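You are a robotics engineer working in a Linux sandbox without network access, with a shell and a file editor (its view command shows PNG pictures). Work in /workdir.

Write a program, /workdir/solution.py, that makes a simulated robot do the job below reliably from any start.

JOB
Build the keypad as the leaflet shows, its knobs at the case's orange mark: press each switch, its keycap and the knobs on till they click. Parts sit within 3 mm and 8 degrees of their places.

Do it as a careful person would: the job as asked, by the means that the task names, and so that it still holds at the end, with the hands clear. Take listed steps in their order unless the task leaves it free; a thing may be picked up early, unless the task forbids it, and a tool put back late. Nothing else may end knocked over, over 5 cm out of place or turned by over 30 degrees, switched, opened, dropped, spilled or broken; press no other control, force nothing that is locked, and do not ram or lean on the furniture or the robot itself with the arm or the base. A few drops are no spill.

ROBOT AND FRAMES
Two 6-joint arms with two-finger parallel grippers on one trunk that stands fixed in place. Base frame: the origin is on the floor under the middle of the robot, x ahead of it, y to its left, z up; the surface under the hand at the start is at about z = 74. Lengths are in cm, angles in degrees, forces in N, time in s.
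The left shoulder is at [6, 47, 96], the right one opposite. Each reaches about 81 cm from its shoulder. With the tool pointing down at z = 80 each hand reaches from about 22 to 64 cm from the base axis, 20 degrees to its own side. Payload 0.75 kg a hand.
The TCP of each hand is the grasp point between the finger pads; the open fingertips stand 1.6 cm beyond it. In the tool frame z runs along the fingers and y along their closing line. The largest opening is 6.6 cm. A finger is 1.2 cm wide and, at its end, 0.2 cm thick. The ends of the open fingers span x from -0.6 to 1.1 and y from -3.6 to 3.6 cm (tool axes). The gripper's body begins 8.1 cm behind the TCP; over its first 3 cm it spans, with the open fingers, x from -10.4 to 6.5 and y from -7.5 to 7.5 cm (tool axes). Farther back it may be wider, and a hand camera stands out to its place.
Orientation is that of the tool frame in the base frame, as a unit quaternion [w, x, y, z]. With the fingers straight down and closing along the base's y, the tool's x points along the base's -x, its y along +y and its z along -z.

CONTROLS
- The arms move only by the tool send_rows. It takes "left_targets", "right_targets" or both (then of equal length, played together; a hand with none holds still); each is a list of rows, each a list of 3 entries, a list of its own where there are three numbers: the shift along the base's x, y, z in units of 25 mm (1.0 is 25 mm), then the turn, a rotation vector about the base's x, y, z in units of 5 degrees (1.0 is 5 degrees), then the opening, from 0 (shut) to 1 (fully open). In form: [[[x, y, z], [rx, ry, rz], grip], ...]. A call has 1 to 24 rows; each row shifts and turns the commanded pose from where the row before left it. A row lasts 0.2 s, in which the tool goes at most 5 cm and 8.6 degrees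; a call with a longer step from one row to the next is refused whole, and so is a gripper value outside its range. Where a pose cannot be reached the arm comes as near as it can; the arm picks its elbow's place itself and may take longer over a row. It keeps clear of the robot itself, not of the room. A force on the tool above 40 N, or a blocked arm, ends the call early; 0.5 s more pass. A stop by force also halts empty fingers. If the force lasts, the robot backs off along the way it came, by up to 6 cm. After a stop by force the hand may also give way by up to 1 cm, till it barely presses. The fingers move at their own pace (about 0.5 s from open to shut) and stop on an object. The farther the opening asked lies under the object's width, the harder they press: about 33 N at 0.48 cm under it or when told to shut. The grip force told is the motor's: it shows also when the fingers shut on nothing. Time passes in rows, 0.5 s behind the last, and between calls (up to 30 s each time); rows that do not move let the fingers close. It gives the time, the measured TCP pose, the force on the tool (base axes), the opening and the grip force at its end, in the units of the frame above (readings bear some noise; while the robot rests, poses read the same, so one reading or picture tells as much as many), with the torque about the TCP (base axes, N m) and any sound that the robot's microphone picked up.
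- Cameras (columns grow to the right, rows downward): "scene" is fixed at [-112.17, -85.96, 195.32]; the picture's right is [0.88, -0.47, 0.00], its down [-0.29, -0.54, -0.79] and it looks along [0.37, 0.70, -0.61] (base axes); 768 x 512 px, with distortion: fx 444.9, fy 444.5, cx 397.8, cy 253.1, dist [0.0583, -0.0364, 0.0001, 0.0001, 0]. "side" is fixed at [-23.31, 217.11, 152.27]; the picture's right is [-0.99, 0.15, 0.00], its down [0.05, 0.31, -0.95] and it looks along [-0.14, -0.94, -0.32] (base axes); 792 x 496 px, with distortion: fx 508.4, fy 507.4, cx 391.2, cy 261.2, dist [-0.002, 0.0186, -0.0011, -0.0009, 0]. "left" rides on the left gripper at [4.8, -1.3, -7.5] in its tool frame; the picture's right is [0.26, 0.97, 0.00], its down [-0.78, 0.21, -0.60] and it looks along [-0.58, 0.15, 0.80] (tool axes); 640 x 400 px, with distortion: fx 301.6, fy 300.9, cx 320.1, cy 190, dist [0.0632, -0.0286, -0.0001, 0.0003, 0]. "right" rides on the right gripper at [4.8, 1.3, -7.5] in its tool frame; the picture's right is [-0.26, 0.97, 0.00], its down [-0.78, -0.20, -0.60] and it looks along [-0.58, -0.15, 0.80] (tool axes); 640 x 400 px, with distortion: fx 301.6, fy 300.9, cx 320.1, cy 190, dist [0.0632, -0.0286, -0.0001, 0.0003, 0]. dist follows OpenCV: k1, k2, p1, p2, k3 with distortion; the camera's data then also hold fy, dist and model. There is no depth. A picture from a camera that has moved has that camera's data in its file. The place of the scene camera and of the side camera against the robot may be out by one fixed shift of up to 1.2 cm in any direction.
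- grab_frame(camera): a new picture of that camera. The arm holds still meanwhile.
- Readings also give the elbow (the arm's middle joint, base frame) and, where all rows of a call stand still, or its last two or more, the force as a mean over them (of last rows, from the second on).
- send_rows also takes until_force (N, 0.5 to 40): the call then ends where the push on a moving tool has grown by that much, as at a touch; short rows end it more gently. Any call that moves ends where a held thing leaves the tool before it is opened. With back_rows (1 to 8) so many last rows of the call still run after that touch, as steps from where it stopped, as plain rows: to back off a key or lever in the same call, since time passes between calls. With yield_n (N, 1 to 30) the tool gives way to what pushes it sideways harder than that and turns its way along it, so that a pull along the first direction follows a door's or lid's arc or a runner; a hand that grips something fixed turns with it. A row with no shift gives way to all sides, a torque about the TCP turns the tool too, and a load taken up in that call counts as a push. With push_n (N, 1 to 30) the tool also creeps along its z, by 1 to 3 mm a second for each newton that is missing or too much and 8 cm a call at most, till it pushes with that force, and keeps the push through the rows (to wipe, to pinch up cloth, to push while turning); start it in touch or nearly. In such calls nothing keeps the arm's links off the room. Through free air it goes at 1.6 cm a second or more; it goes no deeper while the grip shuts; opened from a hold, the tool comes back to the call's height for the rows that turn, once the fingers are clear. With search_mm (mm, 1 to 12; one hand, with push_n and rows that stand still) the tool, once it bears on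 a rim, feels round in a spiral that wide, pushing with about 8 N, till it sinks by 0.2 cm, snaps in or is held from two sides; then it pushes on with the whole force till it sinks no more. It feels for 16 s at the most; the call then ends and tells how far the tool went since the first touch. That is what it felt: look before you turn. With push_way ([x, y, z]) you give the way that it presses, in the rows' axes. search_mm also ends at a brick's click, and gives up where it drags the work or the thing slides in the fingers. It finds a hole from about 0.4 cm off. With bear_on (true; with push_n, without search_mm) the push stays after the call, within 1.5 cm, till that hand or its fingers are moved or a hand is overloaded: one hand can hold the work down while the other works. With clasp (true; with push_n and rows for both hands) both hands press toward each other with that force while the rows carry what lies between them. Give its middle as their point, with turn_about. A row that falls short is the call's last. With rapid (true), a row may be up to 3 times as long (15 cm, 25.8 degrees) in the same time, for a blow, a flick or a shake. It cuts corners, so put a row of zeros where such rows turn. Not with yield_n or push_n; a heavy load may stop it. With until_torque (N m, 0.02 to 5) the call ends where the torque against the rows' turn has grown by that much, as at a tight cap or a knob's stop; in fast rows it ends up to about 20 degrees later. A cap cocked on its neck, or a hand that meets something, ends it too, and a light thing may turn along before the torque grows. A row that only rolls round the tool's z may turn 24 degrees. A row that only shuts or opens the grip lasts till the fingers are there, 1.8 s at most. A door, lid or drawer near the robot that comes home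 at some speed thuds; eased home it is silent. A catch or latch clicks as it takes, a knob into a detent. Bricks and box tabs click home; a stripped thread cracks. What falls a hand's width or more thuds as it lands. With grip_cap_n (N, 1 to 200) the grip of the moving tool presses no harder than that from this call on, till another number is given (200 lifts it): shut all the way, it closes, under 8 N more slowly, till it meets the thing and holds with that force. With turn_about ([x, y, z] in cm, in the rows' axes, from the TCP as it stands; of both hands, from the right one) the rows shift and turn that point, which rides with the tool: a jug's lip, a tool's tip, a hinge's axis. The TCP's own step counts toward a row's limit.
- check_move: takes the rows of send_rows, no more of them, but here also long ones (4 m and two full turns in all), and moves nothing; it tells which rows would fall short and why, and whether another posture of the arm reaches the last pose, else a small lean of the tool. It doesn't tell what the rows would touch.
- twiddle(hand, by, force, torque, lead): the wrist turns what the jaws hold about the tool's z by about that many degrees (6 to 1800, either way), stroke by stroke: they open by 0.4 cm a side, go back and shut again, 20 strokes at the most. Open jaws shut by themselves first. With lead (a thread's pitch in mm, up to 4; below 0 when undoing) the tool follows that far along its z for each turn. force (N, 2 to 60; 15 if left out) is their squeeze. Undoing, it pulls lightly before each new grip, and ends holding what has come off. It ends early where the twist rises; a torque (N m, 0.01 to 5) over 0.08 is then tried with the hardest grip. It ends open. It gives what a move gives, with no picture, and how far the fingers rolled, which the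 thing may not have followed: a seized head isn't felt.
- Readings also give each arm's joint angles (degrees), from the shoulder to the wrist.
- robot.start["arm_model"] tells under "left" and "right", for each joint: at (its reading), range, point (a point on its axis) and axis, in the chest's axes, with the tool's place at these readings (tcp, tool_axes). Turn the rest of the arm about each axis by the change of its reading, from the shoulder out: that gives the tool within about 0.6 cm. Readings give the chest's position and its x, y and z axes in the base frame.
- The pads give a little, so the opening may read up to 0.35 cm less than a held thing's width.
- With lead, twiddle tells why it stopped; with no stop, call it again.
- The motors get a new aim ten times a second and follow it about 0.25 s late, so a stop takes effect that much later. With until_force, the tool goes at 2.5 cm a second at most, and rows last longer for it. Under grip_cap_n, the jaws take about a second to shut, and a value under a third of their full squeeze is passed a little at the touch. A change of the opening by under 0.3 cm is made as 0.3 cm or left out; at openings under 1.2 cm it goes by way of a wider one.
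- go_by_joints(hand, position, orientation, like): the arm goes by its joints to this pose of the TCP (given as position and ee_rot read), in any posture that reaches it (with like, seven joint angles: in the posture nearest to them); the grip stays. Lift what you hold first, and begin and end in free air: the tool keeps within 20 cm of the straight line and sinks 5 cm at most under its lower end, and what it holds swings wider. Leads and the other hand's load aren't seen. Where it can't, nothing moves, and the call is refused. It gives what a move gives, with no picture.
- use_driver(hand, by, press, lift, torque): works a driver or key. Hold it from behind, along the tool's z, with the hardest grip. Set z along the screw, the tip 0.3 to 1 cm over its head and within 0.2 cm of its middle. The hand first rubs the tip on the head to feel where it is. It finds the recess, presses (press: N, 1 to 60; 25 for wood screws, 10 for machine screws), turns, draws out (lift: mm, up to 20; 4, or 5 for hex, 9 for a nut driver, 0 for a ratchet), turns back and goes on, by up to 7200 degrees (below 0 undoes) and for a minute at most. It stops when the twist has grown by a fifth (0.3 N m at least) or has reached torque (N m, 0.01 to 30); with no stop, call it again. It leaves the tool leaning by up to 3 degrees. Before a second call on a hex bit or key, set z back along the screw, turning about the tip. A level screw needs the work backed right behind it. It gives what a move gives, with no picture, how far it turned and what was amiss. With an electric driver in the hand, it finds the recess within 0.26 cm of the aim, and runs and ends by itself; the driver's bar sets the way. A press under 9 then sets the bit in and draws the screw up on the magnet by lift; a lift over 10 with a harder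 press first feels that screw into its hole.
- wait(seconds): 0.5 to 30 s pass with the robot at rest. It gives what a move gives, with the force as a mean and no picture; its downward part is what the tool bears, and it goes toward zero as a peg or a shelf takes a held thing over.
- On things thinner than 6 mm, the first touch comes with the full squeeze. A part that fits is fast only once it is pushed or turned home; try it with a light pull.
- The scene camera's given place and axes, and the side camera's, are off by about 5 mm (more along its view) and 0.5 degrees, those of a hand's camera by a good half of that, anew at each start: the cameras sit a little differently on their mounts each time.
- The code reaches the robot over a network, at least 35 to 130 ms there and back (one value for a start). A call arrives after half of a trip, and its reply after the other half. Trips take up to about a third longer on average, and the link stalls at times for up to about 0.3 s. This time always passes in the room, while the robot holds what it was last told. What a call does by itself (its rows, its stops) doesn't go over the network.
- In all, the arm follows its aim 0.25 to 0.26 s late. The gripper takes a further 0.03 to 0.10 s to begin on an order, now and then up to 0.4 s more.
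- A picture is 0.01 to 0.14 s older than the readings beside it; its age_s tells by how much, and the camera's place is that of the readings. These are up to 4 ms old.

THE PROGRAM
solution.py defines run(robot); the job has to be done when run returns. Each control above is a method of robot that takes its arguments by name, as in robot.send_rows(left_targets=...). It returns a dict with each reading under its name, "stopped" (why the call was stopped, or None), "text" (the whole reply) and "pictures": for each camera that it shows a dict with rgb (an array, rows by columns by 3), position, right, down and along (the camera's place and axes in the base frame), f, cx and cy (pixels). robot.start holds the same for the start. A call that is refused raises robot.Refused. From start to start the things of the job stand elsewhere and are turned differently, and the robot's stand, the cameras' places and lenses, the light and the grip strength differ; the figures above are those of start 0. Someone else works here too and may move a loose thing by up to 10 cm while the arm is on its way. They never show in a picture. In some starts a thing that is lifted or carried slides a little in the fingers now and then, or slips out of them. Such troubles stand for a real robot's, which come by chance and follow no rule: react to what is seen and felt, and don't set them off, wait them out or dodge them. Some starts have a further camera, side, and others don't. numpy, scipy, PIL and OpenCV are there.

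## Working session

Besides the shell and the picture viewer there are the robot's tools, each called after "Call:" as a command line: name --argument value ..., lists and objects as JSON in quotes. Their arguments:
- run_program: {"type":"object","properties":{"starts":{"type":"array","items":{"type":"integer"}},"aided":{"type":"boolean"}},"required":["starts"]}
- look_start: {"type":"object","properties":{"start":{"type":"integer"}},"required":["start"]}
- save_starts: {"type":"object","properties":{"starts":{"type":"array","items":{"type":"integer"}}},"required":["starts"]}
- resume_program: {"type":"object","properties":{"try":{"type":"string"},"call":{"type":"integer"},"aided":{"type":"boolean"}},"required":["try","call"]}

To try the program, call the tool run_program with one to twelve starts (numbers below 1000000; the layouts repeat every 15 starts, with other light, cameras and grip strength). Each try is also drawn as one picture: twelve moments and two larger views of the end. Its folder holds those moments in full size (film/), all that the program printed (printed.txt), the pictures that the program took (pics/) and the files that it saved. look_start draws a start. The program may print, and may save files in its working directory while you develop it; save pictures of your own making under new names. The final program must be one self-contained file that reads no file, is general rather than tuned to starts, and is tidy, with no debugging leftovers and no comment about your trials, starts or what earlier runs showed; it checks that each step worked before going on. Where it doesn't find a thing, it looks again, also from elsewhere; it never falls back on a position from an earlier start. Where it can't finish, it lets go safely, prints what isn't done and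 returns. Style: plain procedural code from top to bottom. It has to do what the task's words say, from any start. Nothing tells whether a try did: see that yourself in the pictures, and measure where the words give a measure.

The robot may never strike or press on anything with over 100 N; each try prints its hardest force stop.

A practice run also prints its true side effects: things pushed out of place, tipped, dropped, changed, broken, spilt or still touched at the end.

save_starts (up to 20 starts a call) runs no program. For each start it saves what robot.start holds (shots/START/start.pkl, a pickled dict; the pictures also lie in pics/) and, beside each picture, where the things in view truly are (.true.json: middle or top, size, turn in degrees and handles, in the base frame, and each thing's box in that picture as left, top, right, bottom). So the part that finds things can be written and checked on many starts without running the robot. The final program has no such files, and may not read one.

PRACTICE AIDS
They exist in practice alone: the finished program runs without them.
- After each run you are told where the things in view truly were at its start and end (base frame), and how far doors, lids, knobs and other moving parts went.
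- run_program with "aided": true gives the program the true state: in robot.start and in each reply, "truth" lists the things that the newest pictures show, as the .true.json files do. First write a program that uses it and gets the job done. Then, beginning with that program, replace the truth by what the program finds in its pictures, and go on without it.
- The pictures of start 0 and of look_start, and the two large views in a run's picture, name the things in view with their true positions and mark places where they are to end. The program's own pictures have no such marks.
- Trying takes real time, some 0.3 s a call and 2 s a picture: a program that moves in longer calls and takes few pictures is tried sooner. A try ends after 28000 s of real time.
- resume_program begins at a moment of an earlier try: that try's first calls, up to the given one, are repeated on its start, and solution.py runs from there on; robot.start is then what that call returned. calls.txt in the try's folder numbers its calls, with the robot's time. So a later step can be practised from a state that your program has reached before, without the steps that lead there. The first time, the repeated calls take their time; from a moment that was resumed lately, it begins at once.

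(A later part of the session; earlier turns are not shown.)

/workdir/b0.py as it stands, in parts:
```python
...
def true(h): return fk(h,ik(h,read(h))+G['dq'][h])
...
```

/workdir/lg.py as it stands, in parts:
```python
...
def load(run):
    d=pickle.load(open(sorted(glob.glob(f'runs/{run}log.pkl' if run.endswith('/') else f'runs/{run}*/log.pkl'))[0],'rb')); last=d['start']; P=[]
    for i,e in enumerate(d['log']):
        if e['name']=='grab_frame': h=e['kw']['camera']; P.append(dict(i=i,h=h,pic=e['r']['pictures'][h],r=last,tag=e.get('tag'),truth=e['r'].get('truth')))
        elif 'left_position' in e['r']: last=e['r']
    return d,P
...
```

View /workdir/v/a.png

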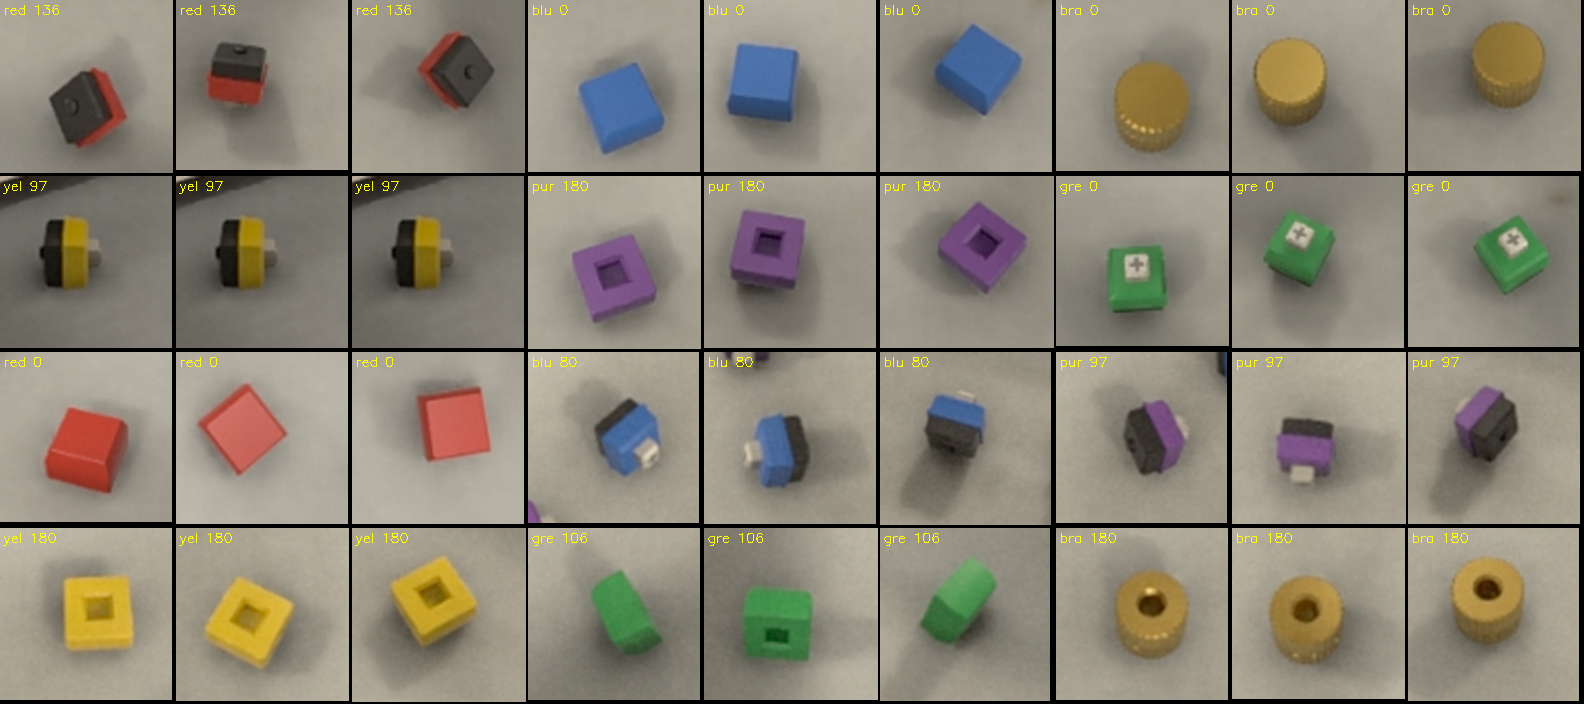

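```bash
cd /workdir && ls shots | tr '\n' ' '; python - <<'EOF'
import glob,json
for s in range(15):
    T={}
    for f in glob.glob(f'shots/{s}/**/*.true.json',recursive=True)+glob.glob(f'shots/start{s}/**/*.true.json',recursive=True):
        j=json.load(open(f)); j=j if isinstance(j,list) else j.get('things',j)
        for t in j: T[t['name']]=t
    print(s,[(k,T[k]['centre'][:2],T[k]['yaw']) for k in ('leaflet','switch holder','plate rest') if k in T])
EOF
```

```text
0 1 10 1000 11 12 13 14 15 2 22 3 37 4 5 6 7 8 9 0 [('switch holder', [60.7, -16.4], -95.0)]
1 [('switch holder', [57.9, -26.8], -102.0), ('plate rest', [60.4, 25.1], -84.0)]
2 [('plate rest', [42.8, 28.1], -117.0)]
3 [('switch holder', [60.4, -17.2], -93.0), ('plate rest', [39.7, 32.5], -56.0)]
4 [('switch holder', [61.3, -27.0], -117.0)]
5 [('switch holder', [60.7, -21.3], -102.0), ('plate rest', [54.3, 29.3], -72.0)]
6 [('switch holder', [64.0, -14.4], -81.0), ('plate rest', [59.9, 31.4], -78.0)]
7 [('switch holder', [58.5, 1.4], -96.0)]
8 [('switch holder', [59.5, -12.8], -81.0)]
9 [('switch holder', [59.5, -21.5], -90.0)]
10 [('switch holder', [62.4, -20.3], -89.0)]
11 [('switch holder', [60.0, -18.8], -86.0)]
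12 [('switch holder', [63.0, -20.6], -97.0)]
13 [('switch holder', [63.1, -19.8], -80.0), ('plate rest', [56.1, 35.6], -83.0)]
14 [('switch holder', [58.1, -19.9], -80.0)]
```

View /workdir/runs/034_start38/film.png

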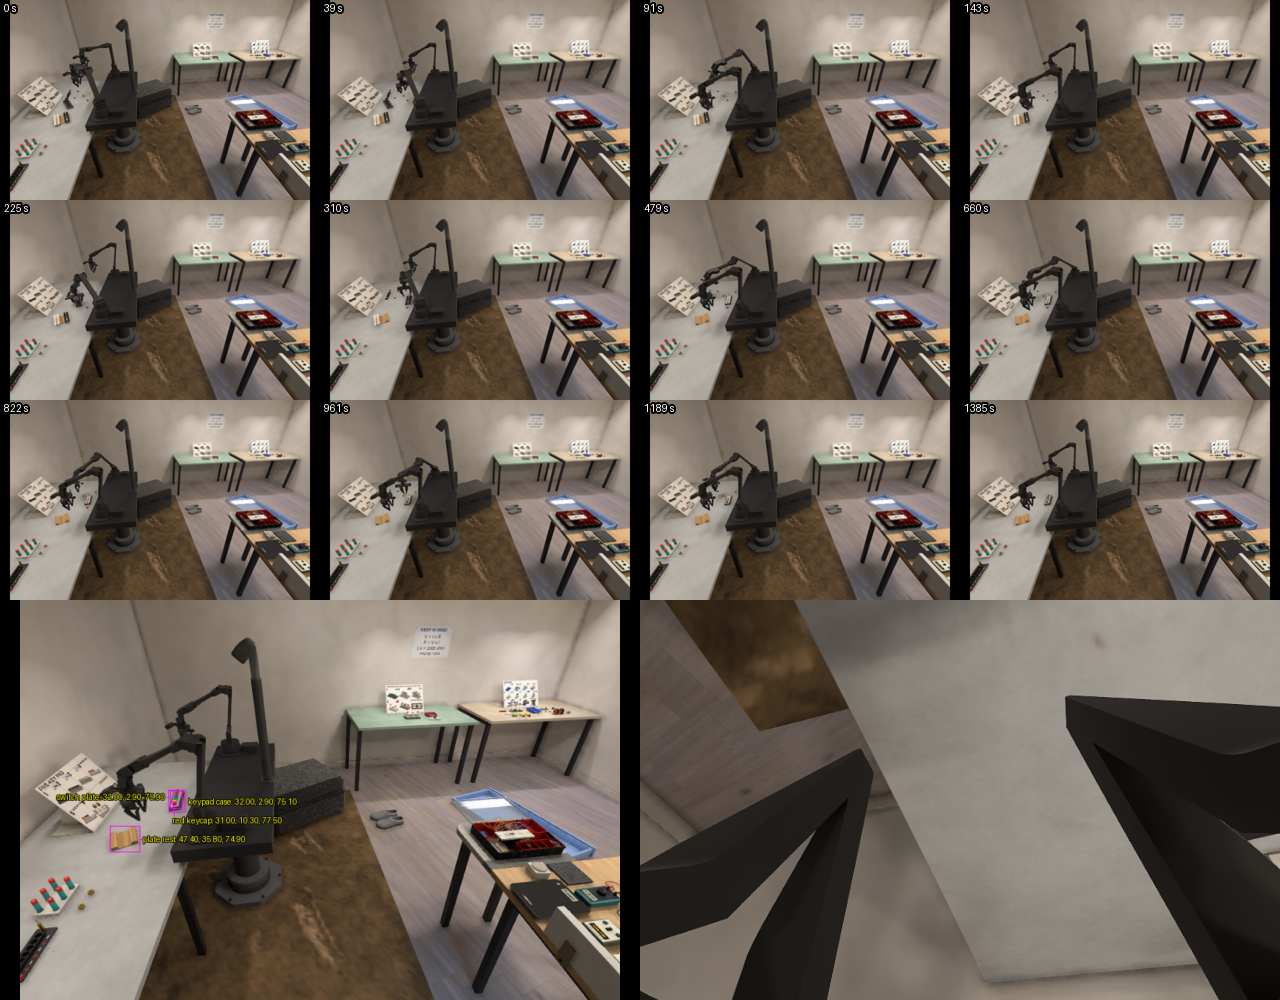

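```bash
cd /workdir && sh mk && wc -l p?.py dev.py && cat p1.py
```

```text
  306 p1.py
  247 p2.py
  119 p3.py
  224 p4.py
  129 p5.py
  301 p6.py
   25 dev.py
 1351 total
"""Builds the five-key pad: board, plate, switches, keycaps and knobs, in the leaflet's order.

Lengths are in cm. Poses are 4 x 4 matrices in the base frame. The pose of a hand is that of the
middle of its fingertips, with the axes of the tool frame.
"""
import itertools
import re

import cv2
import numpy as np
from numpy import degrees, radians
from numpy.linalg import inv, norm
from scipy.optimize import least_squares
from scipy.spatial.transform import Rotation

# ---------------------------------------------------------------- the robot

SIDE = {"left": -1, "right": 1}
UPPER_ARM, FOREARM, WRIST_TO_TCP, ELBOW_KINK = 30.59, 30.0, 19.97, 11.22
TCP_TO_TIP = np.array([0.5, 0.0, 1.58])
WIDEST = 6.6
TABLE, TRAVEL_HEIGHT = 74.0, 86.0
# How far each joint's aim lies beyond its reading (degrees) while the hand sinks or rises slowly.
SINKING_LEAD = np.array([0, -0.35, -0.3, 0, -0.35, 0])
RISING_LEAD = np.array([0, -2.3, -0.3, 0, 0.1, 0])
SLIDING_LEAD = np.array([0, -2.7, 0, 0, 0, 0])
STIFFNESS = np.array([120, 135, 370, 60, 60, 60])    # N m per radian

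ROBOT = {}    # the robot and its latest readings
THINGS = {}   # for each thing: its kind, its colour, its pose and whether it is built in
HANDS = {}    # for each hand: its commanded pose, its opening and its calibration


class Trouble(Exception):
    """A step did not work."""


# ---------------------------------------------------------------- geometry

def frame(position=(0, 0, 0), turn=(0, 0, 0)):
    pose = np.eye(4)
    pose[:3, :3] = cv2.Rodrigues(np.array(turn, float))[0]
    pose[:3, 3] = position
    return pose


def level(position, yaw):
    return frame(position, [0, 0, radians(yaw)])


def raised(pose, height):
    pose = pose.copy()
    pose[..., 2, 3] += height
    return pose


def pointing_down(position, yaw, lean=0.0):
    """A hand's pose: its camera looks toward yaw, and its fingers lean that way."""
    return level(position, yaw) @ frame(turn=[0, np.pi - radians(lean), 0])


def apply(pose, points):
    return np.asarray(points, float) @ pose[:3, :3].T + pose[:3, 3]


def turn_of(pose):
    return Rotation.from_matrix(pose[:3, :3]).as_rotvec()


def yaw_of(pose):
    return degrees(np.arctan2(pose[1, 0], pose[0, 0]))


def tilt_of(pose):
    return degrees(np.arccos(np.clip(pose[2, 2], -1, 1)))


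def between(start, end, share):
    pose = frame(turn=share * turn_of(end @ inv(start))) @ start
    pose[:3, 3] = start[:3, 3] + share * (end[:3, 3] - start[:3, 3])
    return pose


def eased(count):
    """The shares of a way that starts and ends softly."""
    speeds = np.minimum(np.minimum(np.arange(count), np.arange(count)[::-1]) + 0.7, 3)
    return np.cumsum(speeds) / speeds.sum()


# ---------------------------------------------------------------- kinematics
# Joints: waist, shoulder (from upright), elbow (from straight), forearm roll, wrist bend, hand roll.

def shoulder(hand):
    return np.array([6.0, -47.0 * SIDE[hand], 96.0])


def bearing(hand, point):
    x, y = (point - shoulder(hand))[:2]
    return degrees(np.arctan2(y, x))


def chain(hand, joints):
    """The hand's pose at these joint angles, and its Jacobian."""
    pose, points, axes = frame(shoulder(hand)), [], []
    for angle, axis, length in zip(joints, (2, 1, 1, 2, 1, 2), (0, UPPER_ARM, FOREARM, 0, 0, WRIST_TO_TCP)):
        points.append(pose[:3, 3])
        axes.append(pose[:3, axis])
        pose = pose @ frame(turn=np.eye(3)[axis] * angle)
        pose[:3, 3] += length * pose[:3, 2]
    pose = pose @ frame(TCP_TO_TIP)
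    return pose, np.hstack([np.cross(axes, pose[:3, 3] - points), axes]).T


def forward(hand, joints):
    return chain(hand, joints)[0]


def wrist_of(pose):
    return pose[..., :3, 3] - pose[..., :3, :3] @ (TCP_TO_TIP + [0, 0, WRIST_TO_TCP])


def inverse(hand, pose):
    """The joint angles for one pose or an array of them. Out of reach the elbow comes out straight."""
    x, y, z = np.moveaxis(wrist_of(pose) - shoulder(hand), -1, 0)
    square = x * x + y * y + z * z
    elbow = np.arccos(np.clip((square - UPPER_ARM ** 2 - FOREARM ** 2) / (2 * UPPER_ARM * FOREARM), -1, 1))
    waist = np.arctan2(y, x)
    upper = np.arctan2(np.hypot(x, y), z) - np.arctan2(FOREARM * np.sin(elbow), UPPER_ARM + FOREARM * np.cos(elbow))
    pitch = upper + elbow
    along = np.stack([np.cos(waist) * np.sin(pitch), np.sin(waist) * np.sin(pitch), np.cos(pitch)], -1)
    across = np.stack([-np.sin(waist), np.cos(waist), 0 * waist], -1)
    rest = np.stack([np.cross(across, along), across, along], -2) @ pose[..., :3, :3]
    return np.stack([waist, upper, elbow, np.arctan2(rest[..., 1, 2], rest[..., 0, 2]),
                     np.arccos(np.clip(rest[..., 2, 2], -1, 1)), np.arctan2(rest[..., 2, 1], -rest[..., 2, 0])], -1)


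def true_pose(hand, joints):
    """Where the hand truly is when its joints read so."""
    state = HANDS[hand]
    return frame(state["base"]) @ forward(hand, joints + state["offsets"]) @ frame(state["shift"])


def joints_for(hand, pose):
    """What the joints read when the hand truly is at this pose."""
    state = HANDS[hand]
    return inverse(hand, frame(-state["base"]) @ pose @ frame(-state["shift"])) - state["offsets"]


def leeway(hand, pose):
    """How many degrees the arm keeps from its nearest limit at these poses; below zero it can't go there."""
    joints = degrees(joints_for(hand, pose))
    _, upper, elbow, forearm, bend, roll = np.moveaxis(joints, -1, 0)
    elbow = elbow + min(0.0, degrees(HANDS[hand]["offsets"][2]))
    nearest = np.min([pose[..., 0, :] @ [x, y, -11, 1] for x, y in ((-11.5, 0), (6, 0), (0, 7.5), (0, -7.5))], 0)
    return np.min([79 - upper, (elbow - 22) / 2, (135 - elbow) / 2, (110 - abs(forearm)) / 2, (bend - 18) / 1.5,
                   (118 - bend) * 2, (171 - abs(roll)) * 2, (nearest - 20) * 3], 0)


def hover(pose):
    """A pose over this one, from which the camera sees where the fingertips will be."""
    over = raised(pose, 5)
    over[..., :2, 3] += 5 * (np.maximum(-pose[..., 2, 0], 0) / pose[..., 2, 2] ** 2)[..., None] * pose[..., :2, 0]
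    return over


def above(pose):
    return raised(pose, np.maximum(TRAVEL_HEIGHT - pose[..., 2, 3], 3))


def strain(hand, pose):
    """What it costs to come down to these poses: nothing far from the arm's limits, and endlessly much beyond them."""
    margin = np.min([leeway(hand, stop) for stop in (above(hover(pose)), raised(pose, 6), raised(pose, -1))], 0)
    return np.where(margin > 0, 6 * np.exp(-np.maximum(margin, 0) / 2.5), np.inf)


# ---------------------------------------------------------------- moving

def receive(reply):
    ROBOT["reply"] = reply
    ROBOT["sounds"] += re.findall("snap|click|pop", reply.get("heard") or "")


def reading(hand, name):
    return ROBOT["reply"][f"{hand}_{name}"]


def read_pose(hand):
    w, x, y, z = reading(hand, "ee_rot")
    return frame(reading(hand, "position"), Rotation.from_quat([x, y, z, w]).as_rotvec()) @ frame(TCP_TO_TIP)


def read_joints(hand):
    """The joint angles, sharpened by the reading of the tool's pose."""
    told, side = reading(hand, "joint angles"), SIDE[hand]
    joints = radians([side * told[0], told[1] + ELBOW_KINK, told[3] - ELBOW_KINK,
                      side * told[4], told[5], side * told[6]])
    pose, jacobian = chain(hand, joints)
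    read = read_pose(hand)
    miss = np.r_[read[:3, 3] - pose[:3, 3], turn_of(read @ inv(pose))]
    weighted = jacobian.T / np.repeat([0.007, radians(0.06)], 3) ** 2
    return joints + np.linalg.solve(weighted @ jacobian + np.eye(6) / radians(0.035) ** 2, weighted @ miss)


def hand_pose(hand):
    return true_pose(hand, read_joints(hand))


def play(hand, aims, **options):
    """Sends one row for each commanded pose. The robot takes steps in hundredths of a cm and a degree."""
    state, ROBOT["hand"] = HANDS[hand], hand
    for first in range(0, len(aims), 24):
        rows, old = [], state["aim"] @ frame(-TCP_TO_TIP)
        for aim in aims[first:first + 24]:
            new = aim @ frame(-TCP_TO_TIP)
            shift, turn = np.round([(new - old)[:3, 3], degrees(turn_of(new @ inv(old)))], 2)
            rows.append([(shift / 2.5).tolist(), (turn / 5).tolist(), state["opening"] / WIDEST])
            old = frame(old[:3, 3] + shift, radians(turn)) @ frame(-old[:3, 3]) @ old
        receive(ROBOT["robot"].send_rows(**{hand + "_targets": rows}, **options))
        state["aim"] = old @ frame(TCP_TO_TIP)
        if ROBOT["reply"]["stopped"]:
            state["aim"] = read_pose(hand)
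            raise Trouble(f"the {hand} hand was stopped")


def aim_for(hand, pose):
    """The commanded pose that brings a sinking hand to this true pose."""
    if leeway(hand, pose) < -2:
        raise Trouble(f"the {hand} hand can't reach that far")
    return forward(hand, joints_for(hand, pose) + radians(SINKING_LEAD))


def take_command(hand):
    """Commands the pose where the hand is, so that the commanded pose is known exactly."""
    aim = raised(read_pose(hand), 1)
    x, y, z, w = Rotation.from_matrix(aim[:3, :3]).as_quat()
    receive(ROBOT["robot"].go_by_joints(hand=hand, position=apply(aim, -TCP_TO_TIP).tolist(),
                                        orientation=[w, x, y, z], like=list(reading(hand, "joint angles"))))
    HANDS[hand]["aim"] = aim


def glide(hand, pose, speed=4.0):
    """Moves along a straight line."""
    start, end = HANDS[hand]["aim"], aim_for(hand, pose)
    length = max(norm(end[:3, 3] - start[:3, 3]), 15 * norm(turn_of(end @ inv(start))))
    play(hand, [between(start, end, share) for share in eased(int(3 + 5 * length / speed))])


def joint_path(hand, joints, count):
    start = inverse(hand, HANDS[hand]["aim"])
    return [forward(hand, start + share * (joints - start)) for share in eased(count)]


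def travel(hand, pose):
    """A long way through free air; neither the hand nor its load dips below the way's lower end."""
    state, end = HANDS[hand], inverse(hand, aim_for(hand, pose))
    outline = np.concatenate([np.zeros((1, 3))] + state["load"])
    for count in itertools.count(4, 2):
        aims = [state["aim"]] + joint_path(hand, end, count)
        lows = [apply(aim, outline)[:, 2].min() for aim in aims]
        aims = [raised(aim, max(0, min(lows[0], lows[-1]) - low)) for aim, low in zip(aims, lows)]
        if all(norm((b - a)[:3, 3]) < 3.5 and norm(turn_of(b @ inv(a))) < radians(8.4) for a, b in zip(aims, aims[1:])):
            return play(hand, aims[1:])


def rise(hand, height=TRAVEL_HEIGHT):
    """Goes straight up. The shoulder's friction is taken up first, or the hand would swing instead."""
    joints = read_joints(hand)
    way = height - hand_pose(hand)[2, 3] - 2
    if way > 0:
        aims = joint_path(hand, joints + radians(RISING_LEAD), 3)
        play(hand, aims + [raised(aims[-1], way * share ** 1.5) for share in eased(int(4 + way))])


def steer(hand, miss):
    """One step of a descent. The joints stick and slip, so a sideways miss is made up only by half."""
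    start, shift = HANDS[hand]["aim"], np.r_[0.5 * miss[:2], min(miss[2], 0)]
    play(hand, [frame(shift * share) @ start for share in eased(3)])


def descend(hand, pose, point, tolerance):
    """Comes down in even steps, till a point that rides with the hand is where this pose puts it.
    If it ends too far off, the hand goes up and tries again."""
    goal = apply(pose, point)
    for attempt in range(4):
        glide(hand, raised(pose, 3.6))
        for gap in (2.7, 1.8, 0.9, 0.03):
            steer(hand, goal + [0, 0, gap] - apply(hand_pose(hand), point))
        miss = goal - apply(hand_pose(hand), point)
        note("descend", hand, attempt, miss=miss)
        if norm(miss[:2]) < tolerance * (1 + attempt / 3) and abs(miss[2]) < 0.25:
            return
        rise(hand)
    raise Trouble(f"the {hand} hand can't get down to its place")


def push(hand, joints, force, count=5):
    """Bears down with about this force (N) on what the hand touches at these joint angles."""
    torques = -force * chain(hand, joints)[1][2] / 100
    play(hand, joint_path(hand, joints + radians(SINKING_LEAD) + torques / STIFFNESS, count))


def set_fingers(hand, opening, **options):
    HANDS[hand]["opening"] = float(np.clip(opening, 0, WIDEST))
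    play(hand, [HANDS[hand]["aim"]] * 2, **options)
```

```bash
cd /workdir && cat p2.py p3.py
```

```text
# ---------------------------------------------------------------- shapes
# A solid is a convex set of corners. A contour is (tone, solid, others): the solid's silhouette,
# richer in that tone inside than outside, as far as it lies clear of the other solids.

COLOURS = ("red", "yellow", "green", "blue", "purple")
TONES = {"red": (1.2, -0.6, -0.6), "yellow": (0.6, 0.4, -1.0), "green": (-1.3, 1.8, -0.5), "blue": (-1.2, -0.2, 1.4),
         "purple": (0.5, -2.0, 1.5), "brass": (1.0, 0.3, -1.3), "orange": (1.2, -0.2, -1.0),
         "light": (0.5, 0.5, 0.8), "dark": (-0.6, -0.6, -0.6)}


def block(x_range, y_range, z_range):
    return np.array(list(itertools.product(x_range, y_range, z_range)), float)


def box(half_x, half_y, z_range, x=0.0):
    return block((x - half_x, x + half_x), (-half_y, half_y), z_range)


def drum(radius, z_range, x=0.0):
    angles = np.arange(24) * np.pi / 12
    return np.array([[x + radius * np.cos(a), radius * np.sin(a), z] for a in angles for z in z_range])


def union(tone, solids, others=()):
    return [(tone, solid, [s for s in solids if s is not solid] + list(others)) for solid in solids]


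def fingers(opening):
    finger = np.array([[-0.5, 0, 0], [0.5, 0, 0], [0.5, 0.13, 0], [-3.85, 0.95, -9], [-3.85, 5, -9], [1.61, 3.05, -6]])
    return [(finger + [0, opening / 2 - 0.026, 0]) * [1, side, 1] for side in (1, -1)]


# Every thing has its origin under its middle; the keypad's parts have their x toward the knobs.
KEY_X = {colour: -7.4 + 2.2 * i for i, colour in enumerate(COLOURS)}
SHAFT_X = (4.4, 7.4)
REST_TOP, HOLDER_TOP = 75.8, 74.9
PAD_TOP, BOARD_THICK, PLATE_THICK = 1.5, 0.2, 0.5
BOARD_TOP = PAD_TOP + BOARD_THICK

SLAB = box(9.95, 3.05, (0.1, 1.1))
WALLS = [wall * [end, 1, 1] for end in (1, -1) for wall in (
    block((9.03, 9.53), (-2.53, 2.53), (1.1, 2.2)), block((6.6, 9.53), (2.03, 2.53), (1.1, 2.2)),
    block((6.6, 9.53), (-2.53, -2.03), (1.1, 2.2)))]
POCKET = box(9.03, 2.03, [2.1])
MARK = block((5.94, 8.79), (-3.02, -2.65), [1.15])
SQUARES = [box(0.76, 0.76, [BOARD_THICK], x) for x in KEY_X.values()]
SHAFTS = [drum(0.3, (0.74, 1.66), x) for x in SHAFT_X]
HOLES = [box(0.72, 0.72, [0.48], x) for x in KEY_X.values()] + [box(0.68, 0.68, [0.48], x) for x in SHAFT_X]
HOUSING = np.r_[box(0.765, 0.765, (0.54, 0.86)), box(0.69, 0.69, [1.2])]
STEM = box(0.275, 0.275, (1.4, 1.62))
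SOLIDS = {"case": [SLAB] + WALLS, "board": [box(9, 2, (0, BOARD_THICK))] + SHAFTS, "plate": [box(9, 2, (0, PLATE_THICK))],
          "switch": [HOUSING, STEM, box(0.69, 0.69, (0, 0.5))], "knob": [drum(0.975, (0.06, 1.54))],
          "cap": [np.r_[box(0.85, 0.85, (0.03, 0.75)), box(0.77, 0.77, [1.1])]]}
CONTOURS = {
    "case": union("dark", SOLIDS["case"]) + [("dark", box(8.62, 1.5, (1.15, PAD_TOP)), WALLS), 
                                             ("dark", POCKET, [box(6.8, 3, [2.1])]), ("orange", MARK, WALLS)],
    "board": [("dark", SOLIDS["board"][0], SHAFTS)] + [(c, square, SHAFTS) for c, square in zip(COLOURS, SQUARES)],
    "plate": [("light", SOLIDS["plate"][0], [])] + [("dark", hole, []) for hole in HOLES],
    "switch": [(None, HOUSING, [STEM]), ("light", STEM, [])],
    "cap": [(None, SOLIDS["cap"][0], [])], "knob": [("brass", SOLIDS["knob"][0], [])]}


def contours_of(thing, pose=np.eye(4), around=()):
    """A thing's contours at a pose, as far as they lie clear of these solids."""
    return [(tone or thing["colour"], apply(pose, solid), [apply(pose, own) for own in others] + list(around))
            for tone, solid, others in CONTOURS[thing["kind"]]]


# ---------------------------------------------------------------- pictures

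def project(view, points):
    """The pixels of points that are given in the camera's frame."""
    lens = view["lens"]
    k1, k2, p1, p2, k3 = lens["dist"]
    x, y = (points[:, :2] / np.maximum(points[:, 2:], 0.5)).T
    square = np.minimum(x * x + y * y, 2.0)
    gain = 1 + square * (k1 + square * (k2 + square * k3))
    return np.c_[lens["f"] * (x * gain + 2 * p1 * x * y + p2 * (square + 2 * x * x)) + lens["cx"],
                 lens["fy"] * (y * gain + p1 * (square + 2 * y * y) + 2 * p2 * x * y) + lens["cy"]]


def rays(view, pixels):
    lens = view["lens"]
    matrix = np.array([[lens["f"], 0, lens["cx"]], [0, lens["fy"], lens["cy"]], [0, 0, 1]])
    flat = cv2.undistortPoints(np.array(pixels, float).reshape(-1, 1, 2), matrix, np.array(lens["dist"], float))[:, 0]
    return np.c_[flat, np.ones(len(flat))]


def eye_of(view):
    return true_pose(view["hand"], view["joints"]) @ HANDS[view["hand"]]["camera"]


def hull_of(pixels):
    return cv2.convexHull(pixels.astype(np.float32), returnPoints=False)[:, 0]


def blank_out(view, pose, solids):
    """Marks what these solids hide in a view. Their pose is given in the camera's frame."""
    for solid in solids:
        pixels = project(view, apply(pose, solid))
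        hull = np.round(pixels[hull_of(pixels)]).astype(np.int32)
        cv2.fillConvexPoly(view["clear"], hull, 0)
        cv2.polylines(view["clear"], [hull], True, 0, 6)


def view_from(hand, picture):
    """A picture with the table as its white, with the fingers marked, and with where it was taken."""
    rgb = picture["rgb"]
    view = {"hand": hand, "joints": read_joints(hand), "lens": picture, "clear": np.zeros(rgb.shape[:2], np.uint8)}
    view["clear"][3:-3, 3:-3] = 1
    blank_out(view, inv(HANDS[hand]["camera"]), fingers(reading(hand, "gripper_width")))
    seen = rgb[view["clear"] > 0][::7]
    white = np.median(seen[seen.min(1) >= 0.6 * np.percentile(seen.min(1), 85)], 0)
    view["image"] = (rgb / np.maximum(white, 1)).astype(np.float32)
    return view


def look(hand):
    receive(ROBOT["robot"].wait(seconds=0.5))
    return view_from(hand, ROBOT["robot"].grab_frame(camera=hand)["pictures"][hand])


def sample(image, pixels, how=cv2.INTER_LINEAR):
    return cv2.remap(image, pixels.astype(np.float32), None, how)


def is_clear(view, pixels):
    return sample(view["clear"], pixels[None], cv2.INTER_NEAREST)[0] > 0


# ---------------------------------------------------------------- fitting shapes to pictures

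def sides_of(view, pose, solid):
    """The sides of a solid's silhouette: their ends, their first pixels and their outward normals."""
    pixels = project(view, apply(pose, solid))
    first = hull_of(pixels)
    last = np.roll(first, -1)
    normals = (pixels[last] - pixels[first]) @ [[0, -1], [1, 0]]
    return solid[first], solid[last], pixels[first], normals / (norm(normals, axis=1, keepdims=True) + 1e-9)


def contour_points(view, pose, contours):
    """Visible points along the contours, each with its normal in the picture and its tone."""
    found = []
    for tone, solid, others in contours:
        starts, ends, _, normals = sides_of(view, pose, solid)
        lengths = norm(ends - starts, axis=1)
        counts = np.round(lengths / (0.09 + 0.02 * lengths)).astype(int)
        side = np.repeat(np.arange(len(counts)), counts)
        shares = np.concatenate([(np.arange(count) + 1) / (count + 1) for count in counts])
        points = starts[side] + shares[:, None] * (ends - starts)[side]
        pixels = project(view, apply(pose, points))
        visible = is_clear(view, pixels) & (apply(pose, points)[:, 2] > 3)
        for other in others:
            _, _, corners, outward = sides_of(view, pose, other)
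            visible &= (pixels @ outward.T - (corners * outward).sum(1)).max(1) > 2
        found.append(np.c_[points, normals[side], np.tile(TONES[tone], (len(side), 1))][visible])
    return np.split(np.concatenate(found), [3, 5], axis=1)


def edge_profiles(views, contours, pose, offsets):
    """For each contour point: how sharply its tone falls at these offsets (pixels) along its normal,
    and how far the point moves along it with each of the pose's six freedoms."""
    falls, slopes = [np.zeros((0, len(offsets)))], [np.zeros((0, 6))]
    for view in views:
        seen = inv(eye_of(view)) @ pose
        points, normals, tones = contour_points(view, seen, contours)
        if not len(points):
            continue
        pixels = project(view, apply(seen, points))
        moved = [project(view, apply(seen @ frame(step[:3], step[3:]), points)) for step in 1e-4 * np.eye(6)]
        slopes.append(((moved - pixels) * normals).sum(2).T / 1e-4)
        wider = np.arange(offsets[0] - 1, offsets[-1] + 1.1, 0.5)
        line = pixels[:, None] + wider[:, None] * normals[:, None]
        rgb = sum(sample(view["image"], line + (normals[:, None, ::-1] * [-k, k])) for k in (-1, 0, 1)) / 3
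        tone = np.einsum("nkc,nc->nk", rgb, tones)
        falls.append(tone[:, :-4] - tone[:, 4:])
    return np.concatenate(falls), np.concatenate(slopes)


def search(views, contours, pose, spans, steps=12):
    """The best pose on a grid round this one, and its score. Spans: three shifts (cm), three turns (degrees)."""
    spans = np.r_[spans[:3], radians(spans[3:])]
    offsets = np.arange(-50, 50.1, 0.5)
    falls, slopes = edge_profiles(views, contours, pose, offsets)
    if len(falls) < 8:
        return pose, 0.0
    reaches = spans * np.percentile(abs(slopes), 90, axis=0)
    counts = np.minimum(np.ceil(reaches / 1.2), steps).astype(int)
    grid = np.stack(np.meshgrid(*[np.linspace(-s, s, 2 * n + 1) for s, n in zip(spans, counts)]), -1).reshape(-1, 6)
    # The coarser the grid, the farther an edge draws.
    sharp, width = np.tanh(np.maximum(falls - 0.03, 0) / 0.25), int(2 * (reaches / np.maximum(counts, 1)).max()) - 1
    merit = np.max([sharp] + [np.roll(sharp, k, 1) * (1 - abs(k) / width) for k in range(1 - width, width)], 0)
    score = -0.04 * len(falls) * norm(grid[:, :3], axis=1)
    for row, slope in zip(merit, slopes):
        score += row.take(np.round(2 * (grid @ slope - offsets[0])).astype(int), mode="clip")
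    best = grid[score.argmax()]
    return pose @ frame(best[:3], best[3:]), score.max() / len(merit)


def refine(views, contours, pose, expected, doubt):
    """Draws a pose onto the nearest edges, held toward the expected one as far as the doubt (cm, degrees) is small.
    Gives the pose and, for each visible contour point, whether it lies on an edge."""
    firmness = np.diag(np.r_[doubt[:3], radians(doubt[3:])] ** -2.0)
    offsets = np.arange(-4, 4.1, 0.5)
    for reach in (2.5, 1.5, 1.2):
        falls, slopes = edge_profiles(views, contours, pose, offsets)
        before, here, after = falls[:, :-2], falls[:, 1:-1], falls[:, 2:]
        peaks = here * (here >= before) * (here > after) * (here > 0.05)
        places = offsets[1:-1] + 0.25 * (before - after) / np.minimum(before - 2 * here + after, -1e-6)
        chosen = np.arange(len(peaks)), (peaks * np.exp(-0.5 * (offsets[1:-1] / reach) ** 2)).argmax(1)
        strength, misses = np.tanh(peaks[chosen] / 0.2), np.clip(places[chosen], -4, 4)
        away, step = inv(expected) @ pose, np.zeros(6)
        for _ in range(4):
            weighted = slopes.T * strength / (1 + (2 * (misses - slopes @ step) / reach) ** 2) / 1.5 ** 2
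            step = np.linalg.solve(weighted @ slopes + firmness,
                                   weighted @ misses - firmness @ np.r_[away[:3, 3], turn_of(away)])
        pose = pose @ frame(step[:3], step[3:])
    return pose, (strength > 0.3) & (abs(misses - slopes @ step) < 1.5)


def fit_camera(hand, views):
    """Finds how the camera sits against the open fingers, from the silhouette that these views have in common."""
    view = dict(views[0], image=np.median([view["image"] for view in views], 0), clear=views[0]["clear"].copy())
    view["clear"][3:-3, 3:-3] = 1
    contours, expected = union("dark", fingers(reading(hand, "gripper_width"))), eye_of(view) @ inv(HANDS[hand]["told"])
    pose = expected
    for span in (1.2, 0.6, 0.2):
        pose, _ = search([view], contours, pose, [span, span, 1.5 * span, 0, 0, 0])
    for _ in range(2):
        pose, support = refine([view], contours, pose, expected, [0.3, 0.3, 0.5, 0.5, 0.5, 0.5])
    HANDS[hand]["camera"] = HANDS[hand]["mount"] = inv(pose) @ eye_of(view)
    note("camera", hand, sup=support.mean())
    return support.mean()


def wake(hand):
    """Sets up what is known of a hand at the start."""
    picture = ROBOT["reply"]["pictures"][hand]
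    eye = frame(picture["position"])
    eye[:3, :3] = Rotation.from_matrix(np.transpose([picture[k] for k in ("right", "down", "along")])).as_matrix()
    told = inv(read_pose(hand)) @ eye
    HANDS[hand] = {"aim": read_pose(hand), "opening": WIDEST, "held": None, "grip": None, "load": [],
                   "told": told, "camera": told, "offsets": np.zeros(6), "shift": np.zeros(3), "base": np.zeros(3)}
    return fit_camera(hand, [view_from(hand, picture)])


# ---------------------------------------------------------------- coloured spots and calibration

HUES = {"red": (2, 9), "yellow": (50, 14.5), "green": (132, 22), "blue": (222, 16), "purple": (272, 20)}
SPOT_HEIGHTS = {"cap": 74.55, "knob": 74.8, "switch": 75.68, "square": 75.98}
BENCH = np.array([[22, -48], [68, 54]])


def on_plane(origins, directions, height):
    return origins + directions * ((height - origins[..., 2]) / directions[..., 2])[..., None]


def spots_in(view):
    """The coloured blobs of a part's size that a view shows whole."""
    image = cv2.GaussianBlur(view["image"], (0, 0), 1)
    hue, saturation, value = np.moveaxis(cv2.cvtColor(image, cv2.COLOR_RGB2HSV), 2, 0)
    eye, spots = eye_of(view), []
    for colour, (middle, width) in HUES.items():
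        mask = (abs((hue - middle + 180) % 360 - 180) < width) & (saturation > 0.27) & (saturation * value > 0.13)
        for outline in cv2.findContours(mask.astype(np.uint8), cv2.RETR_EXTERNAL, cv2.CHAIN_APPROX_NONE)[0]:
            hull = cv2.convexHull(outline)
            moments = cv2.moments(hull)
            if moments["m00"] < 60 or not is_clear(view, outline[:, 0]).all():
                continue
            pixel = np.array([moments["m10"], moments["m01"]]) / moments["m00"]
            ray = rays(view, pixel)[0]
            ray /= norm(ray)
            way = eye[:3, :3] @ ray
            distance = (eye[2, 3] - TABLE - 1.2) / max(-way[2], 0.01)
            size = np.sqrt(moments["m00"] * ray[2] ** 3) * distance / view["lens"]["f"]
            if way[2] > -0.5 or not 1.15 < size < 2.8 or cv2.contourArea(outline) < 0.8 * moments["m00"]:
                continue
            rim, around = (sample(image, pixel + k * (outline - pixel))[:, 0] for k in (0.75, 1.3))
            spots.append({"view": view, "ray": ray, "colour": colour, "distance": distance, "size": size,
                          "hue": np.percentile(cv2.cvtColor(rim[None], cv2.COLOR_RGB2HSV)[..., 0], 30),
                          "around": np.percentile(around.mean(1), 40), "pixel": pixel})
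    return spots


def sight_lines(spots):
    eyes = {id(spot["view"]): spot["view"] for spot in spots}
    eyes = {key: eye_of(view) for key, view in eyes.items()}
    eyes = np.array([eyes[id(spot["view"])] for spot in spots])
    return eyes[:, :3, 3], np.einsum("nij,nj->ni", eyes[:, :3, :3], [spot["ray"] for spot in spots])


def kind_of(spots):
    """Switches stand on their dark holder; brass is redder than the yellow cap."""
    hue, around = np.median([[spot["hue"], spot["around"]] for spot in spots], 0)
    return "switch" if around < 0.52 else "knob" if spots[0]["colour"] == "yellow" and hue < 43 else "cap"


def board_among(landmarks):
    """The landmarks that lie in a row as the board's squares do, and the board's pose."""
    best, best_pose = [], None
    for first, last in itertools.permutations(landmarks, 2):
        way = last["position"] - first["position"]
        apart = KEY_X[last["colour"]] - KEY_X[first["colour"]]
        if apart > 0 and abs(norm(way[:2]) - apart) < 0.5:
            pose = level([*first["position"][:2], REST_TOP], degrees(np.arctan2(way[1], way[0])))
            pose = pose @ frame([-KEY_X[first["colour"]], 0, 0])
            row = [mark for mark in landmarks
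                   if norm(apply(inv(pose), mark["position"])[:2] - [KEY_X[mark["colour"]], 0]) < 0.5]
            if len(row) > max(len(best), 2):
                best, best_pose = row, pose
    return best, best_pose


def landmarks_from(spots, radius):
    """Groups the spots that different views show of the same thing on the bench."""
    if not spots:
        return []
    origins, ways = sight_lines(spots)
    places = on_plane(origins, ways, np.array([SPOT_HEIGHTS[kind_of([spot])] for spot in spots]))[:, :2]
    colours, distances = (np.array([spot[key] for spot in spots]) for key in ("colour", "distance"))
    apart = norm(places[:, None] - places, axis=2) + 99 * (colours[:, None] != colours)
    free, landmarks = np.all((places > BENCH[0]) & (places < BENCH[1]), 1), []
    while free.any():
        seed = (free * (np.maximum(radius - apart, 0) @ free)).argmax()
        near = [i for i in np.argsort(-apart[seed]) if free[i] and apart[seed, i] < radius]
        members = list({id(spots[i]["view"]): i for i in near}.values())
        free[members] = False
        group = [spots[i] for i in members]
        kind = kind_of(group)
        hits = on_plane(origins[members], ways[members], SPOT_HEIGHTS[kind])
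        position = np.average(hits, 0, (ways[members, 2] / distances[members]) ** 2)
        landmarks.append({"kind": kind, "colour": str(colours[seed]), "position": position, "spots": group})
    for mark in board_among(landmarks)[0]:
        mark["kind"], mark["position"][2] = "square", SPOT_HEIGHTS["square"]
    return landmarks


def calibrate(spots):
    """Finds the joints' reading errors and the cameras' lean that make all views agree on the landmarks."""
    doubt = np.tile(np.r_[radians([0.5, 0.5, 0.5, 2, 2, 1.5, 0.2, 0.2, 0.2]), 0.2, 0.1, 0.1, 0.7, 0.7, 0.3], 2)

    def adopt(values):
        for state, own in zip(HANDS.values(), np.split(values * doubt, 2)):
            state.update(offsets=own[:6], camera=frame(turn=own[6:9]) @ state["mount"], shift=own[9:12], base=own[12:])

    def misses(values, used, owners, heights):
        adopt(values[:30])
        origins, ways = sight_lines(used)
        toward = np.c_[values[30:].reshape(-1, 2), heights][owners] - origins
        angles = (toward / norm(toward, axis=1, keepdims=True) - ways) / 0.004
        return np.r_[(angles / (1 + (angles ** 2).sum(1, keepdims=True)) ** 0.3).ravel(), values[:30]]

    values = np.zeros(30)
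    for radius in (3.0, 1.5, 0.8):
        landmarks = [mark for mark in landmarks_from(spots, radius) if len(mark["spots"]) > 1]
        if len(landmarks) < 3:
            raise Trouble("too few parts are in sight")
        used = [spot for mark in landmarks for spot in mark["spots"]]
        owners = [i for i, mark in enumerate(landmarks) for _ in mark["spots"]]
        positions = np.array([mark["position"] for mark in landmarks])
        values = least_squares(misses, np.r_[values[:30], positions[:, :2].ravel()], ftol=1e-3, max_nfev=25,
                               args=(used, owners, positions[:, 2])).x
        adopt(values[:30])
```

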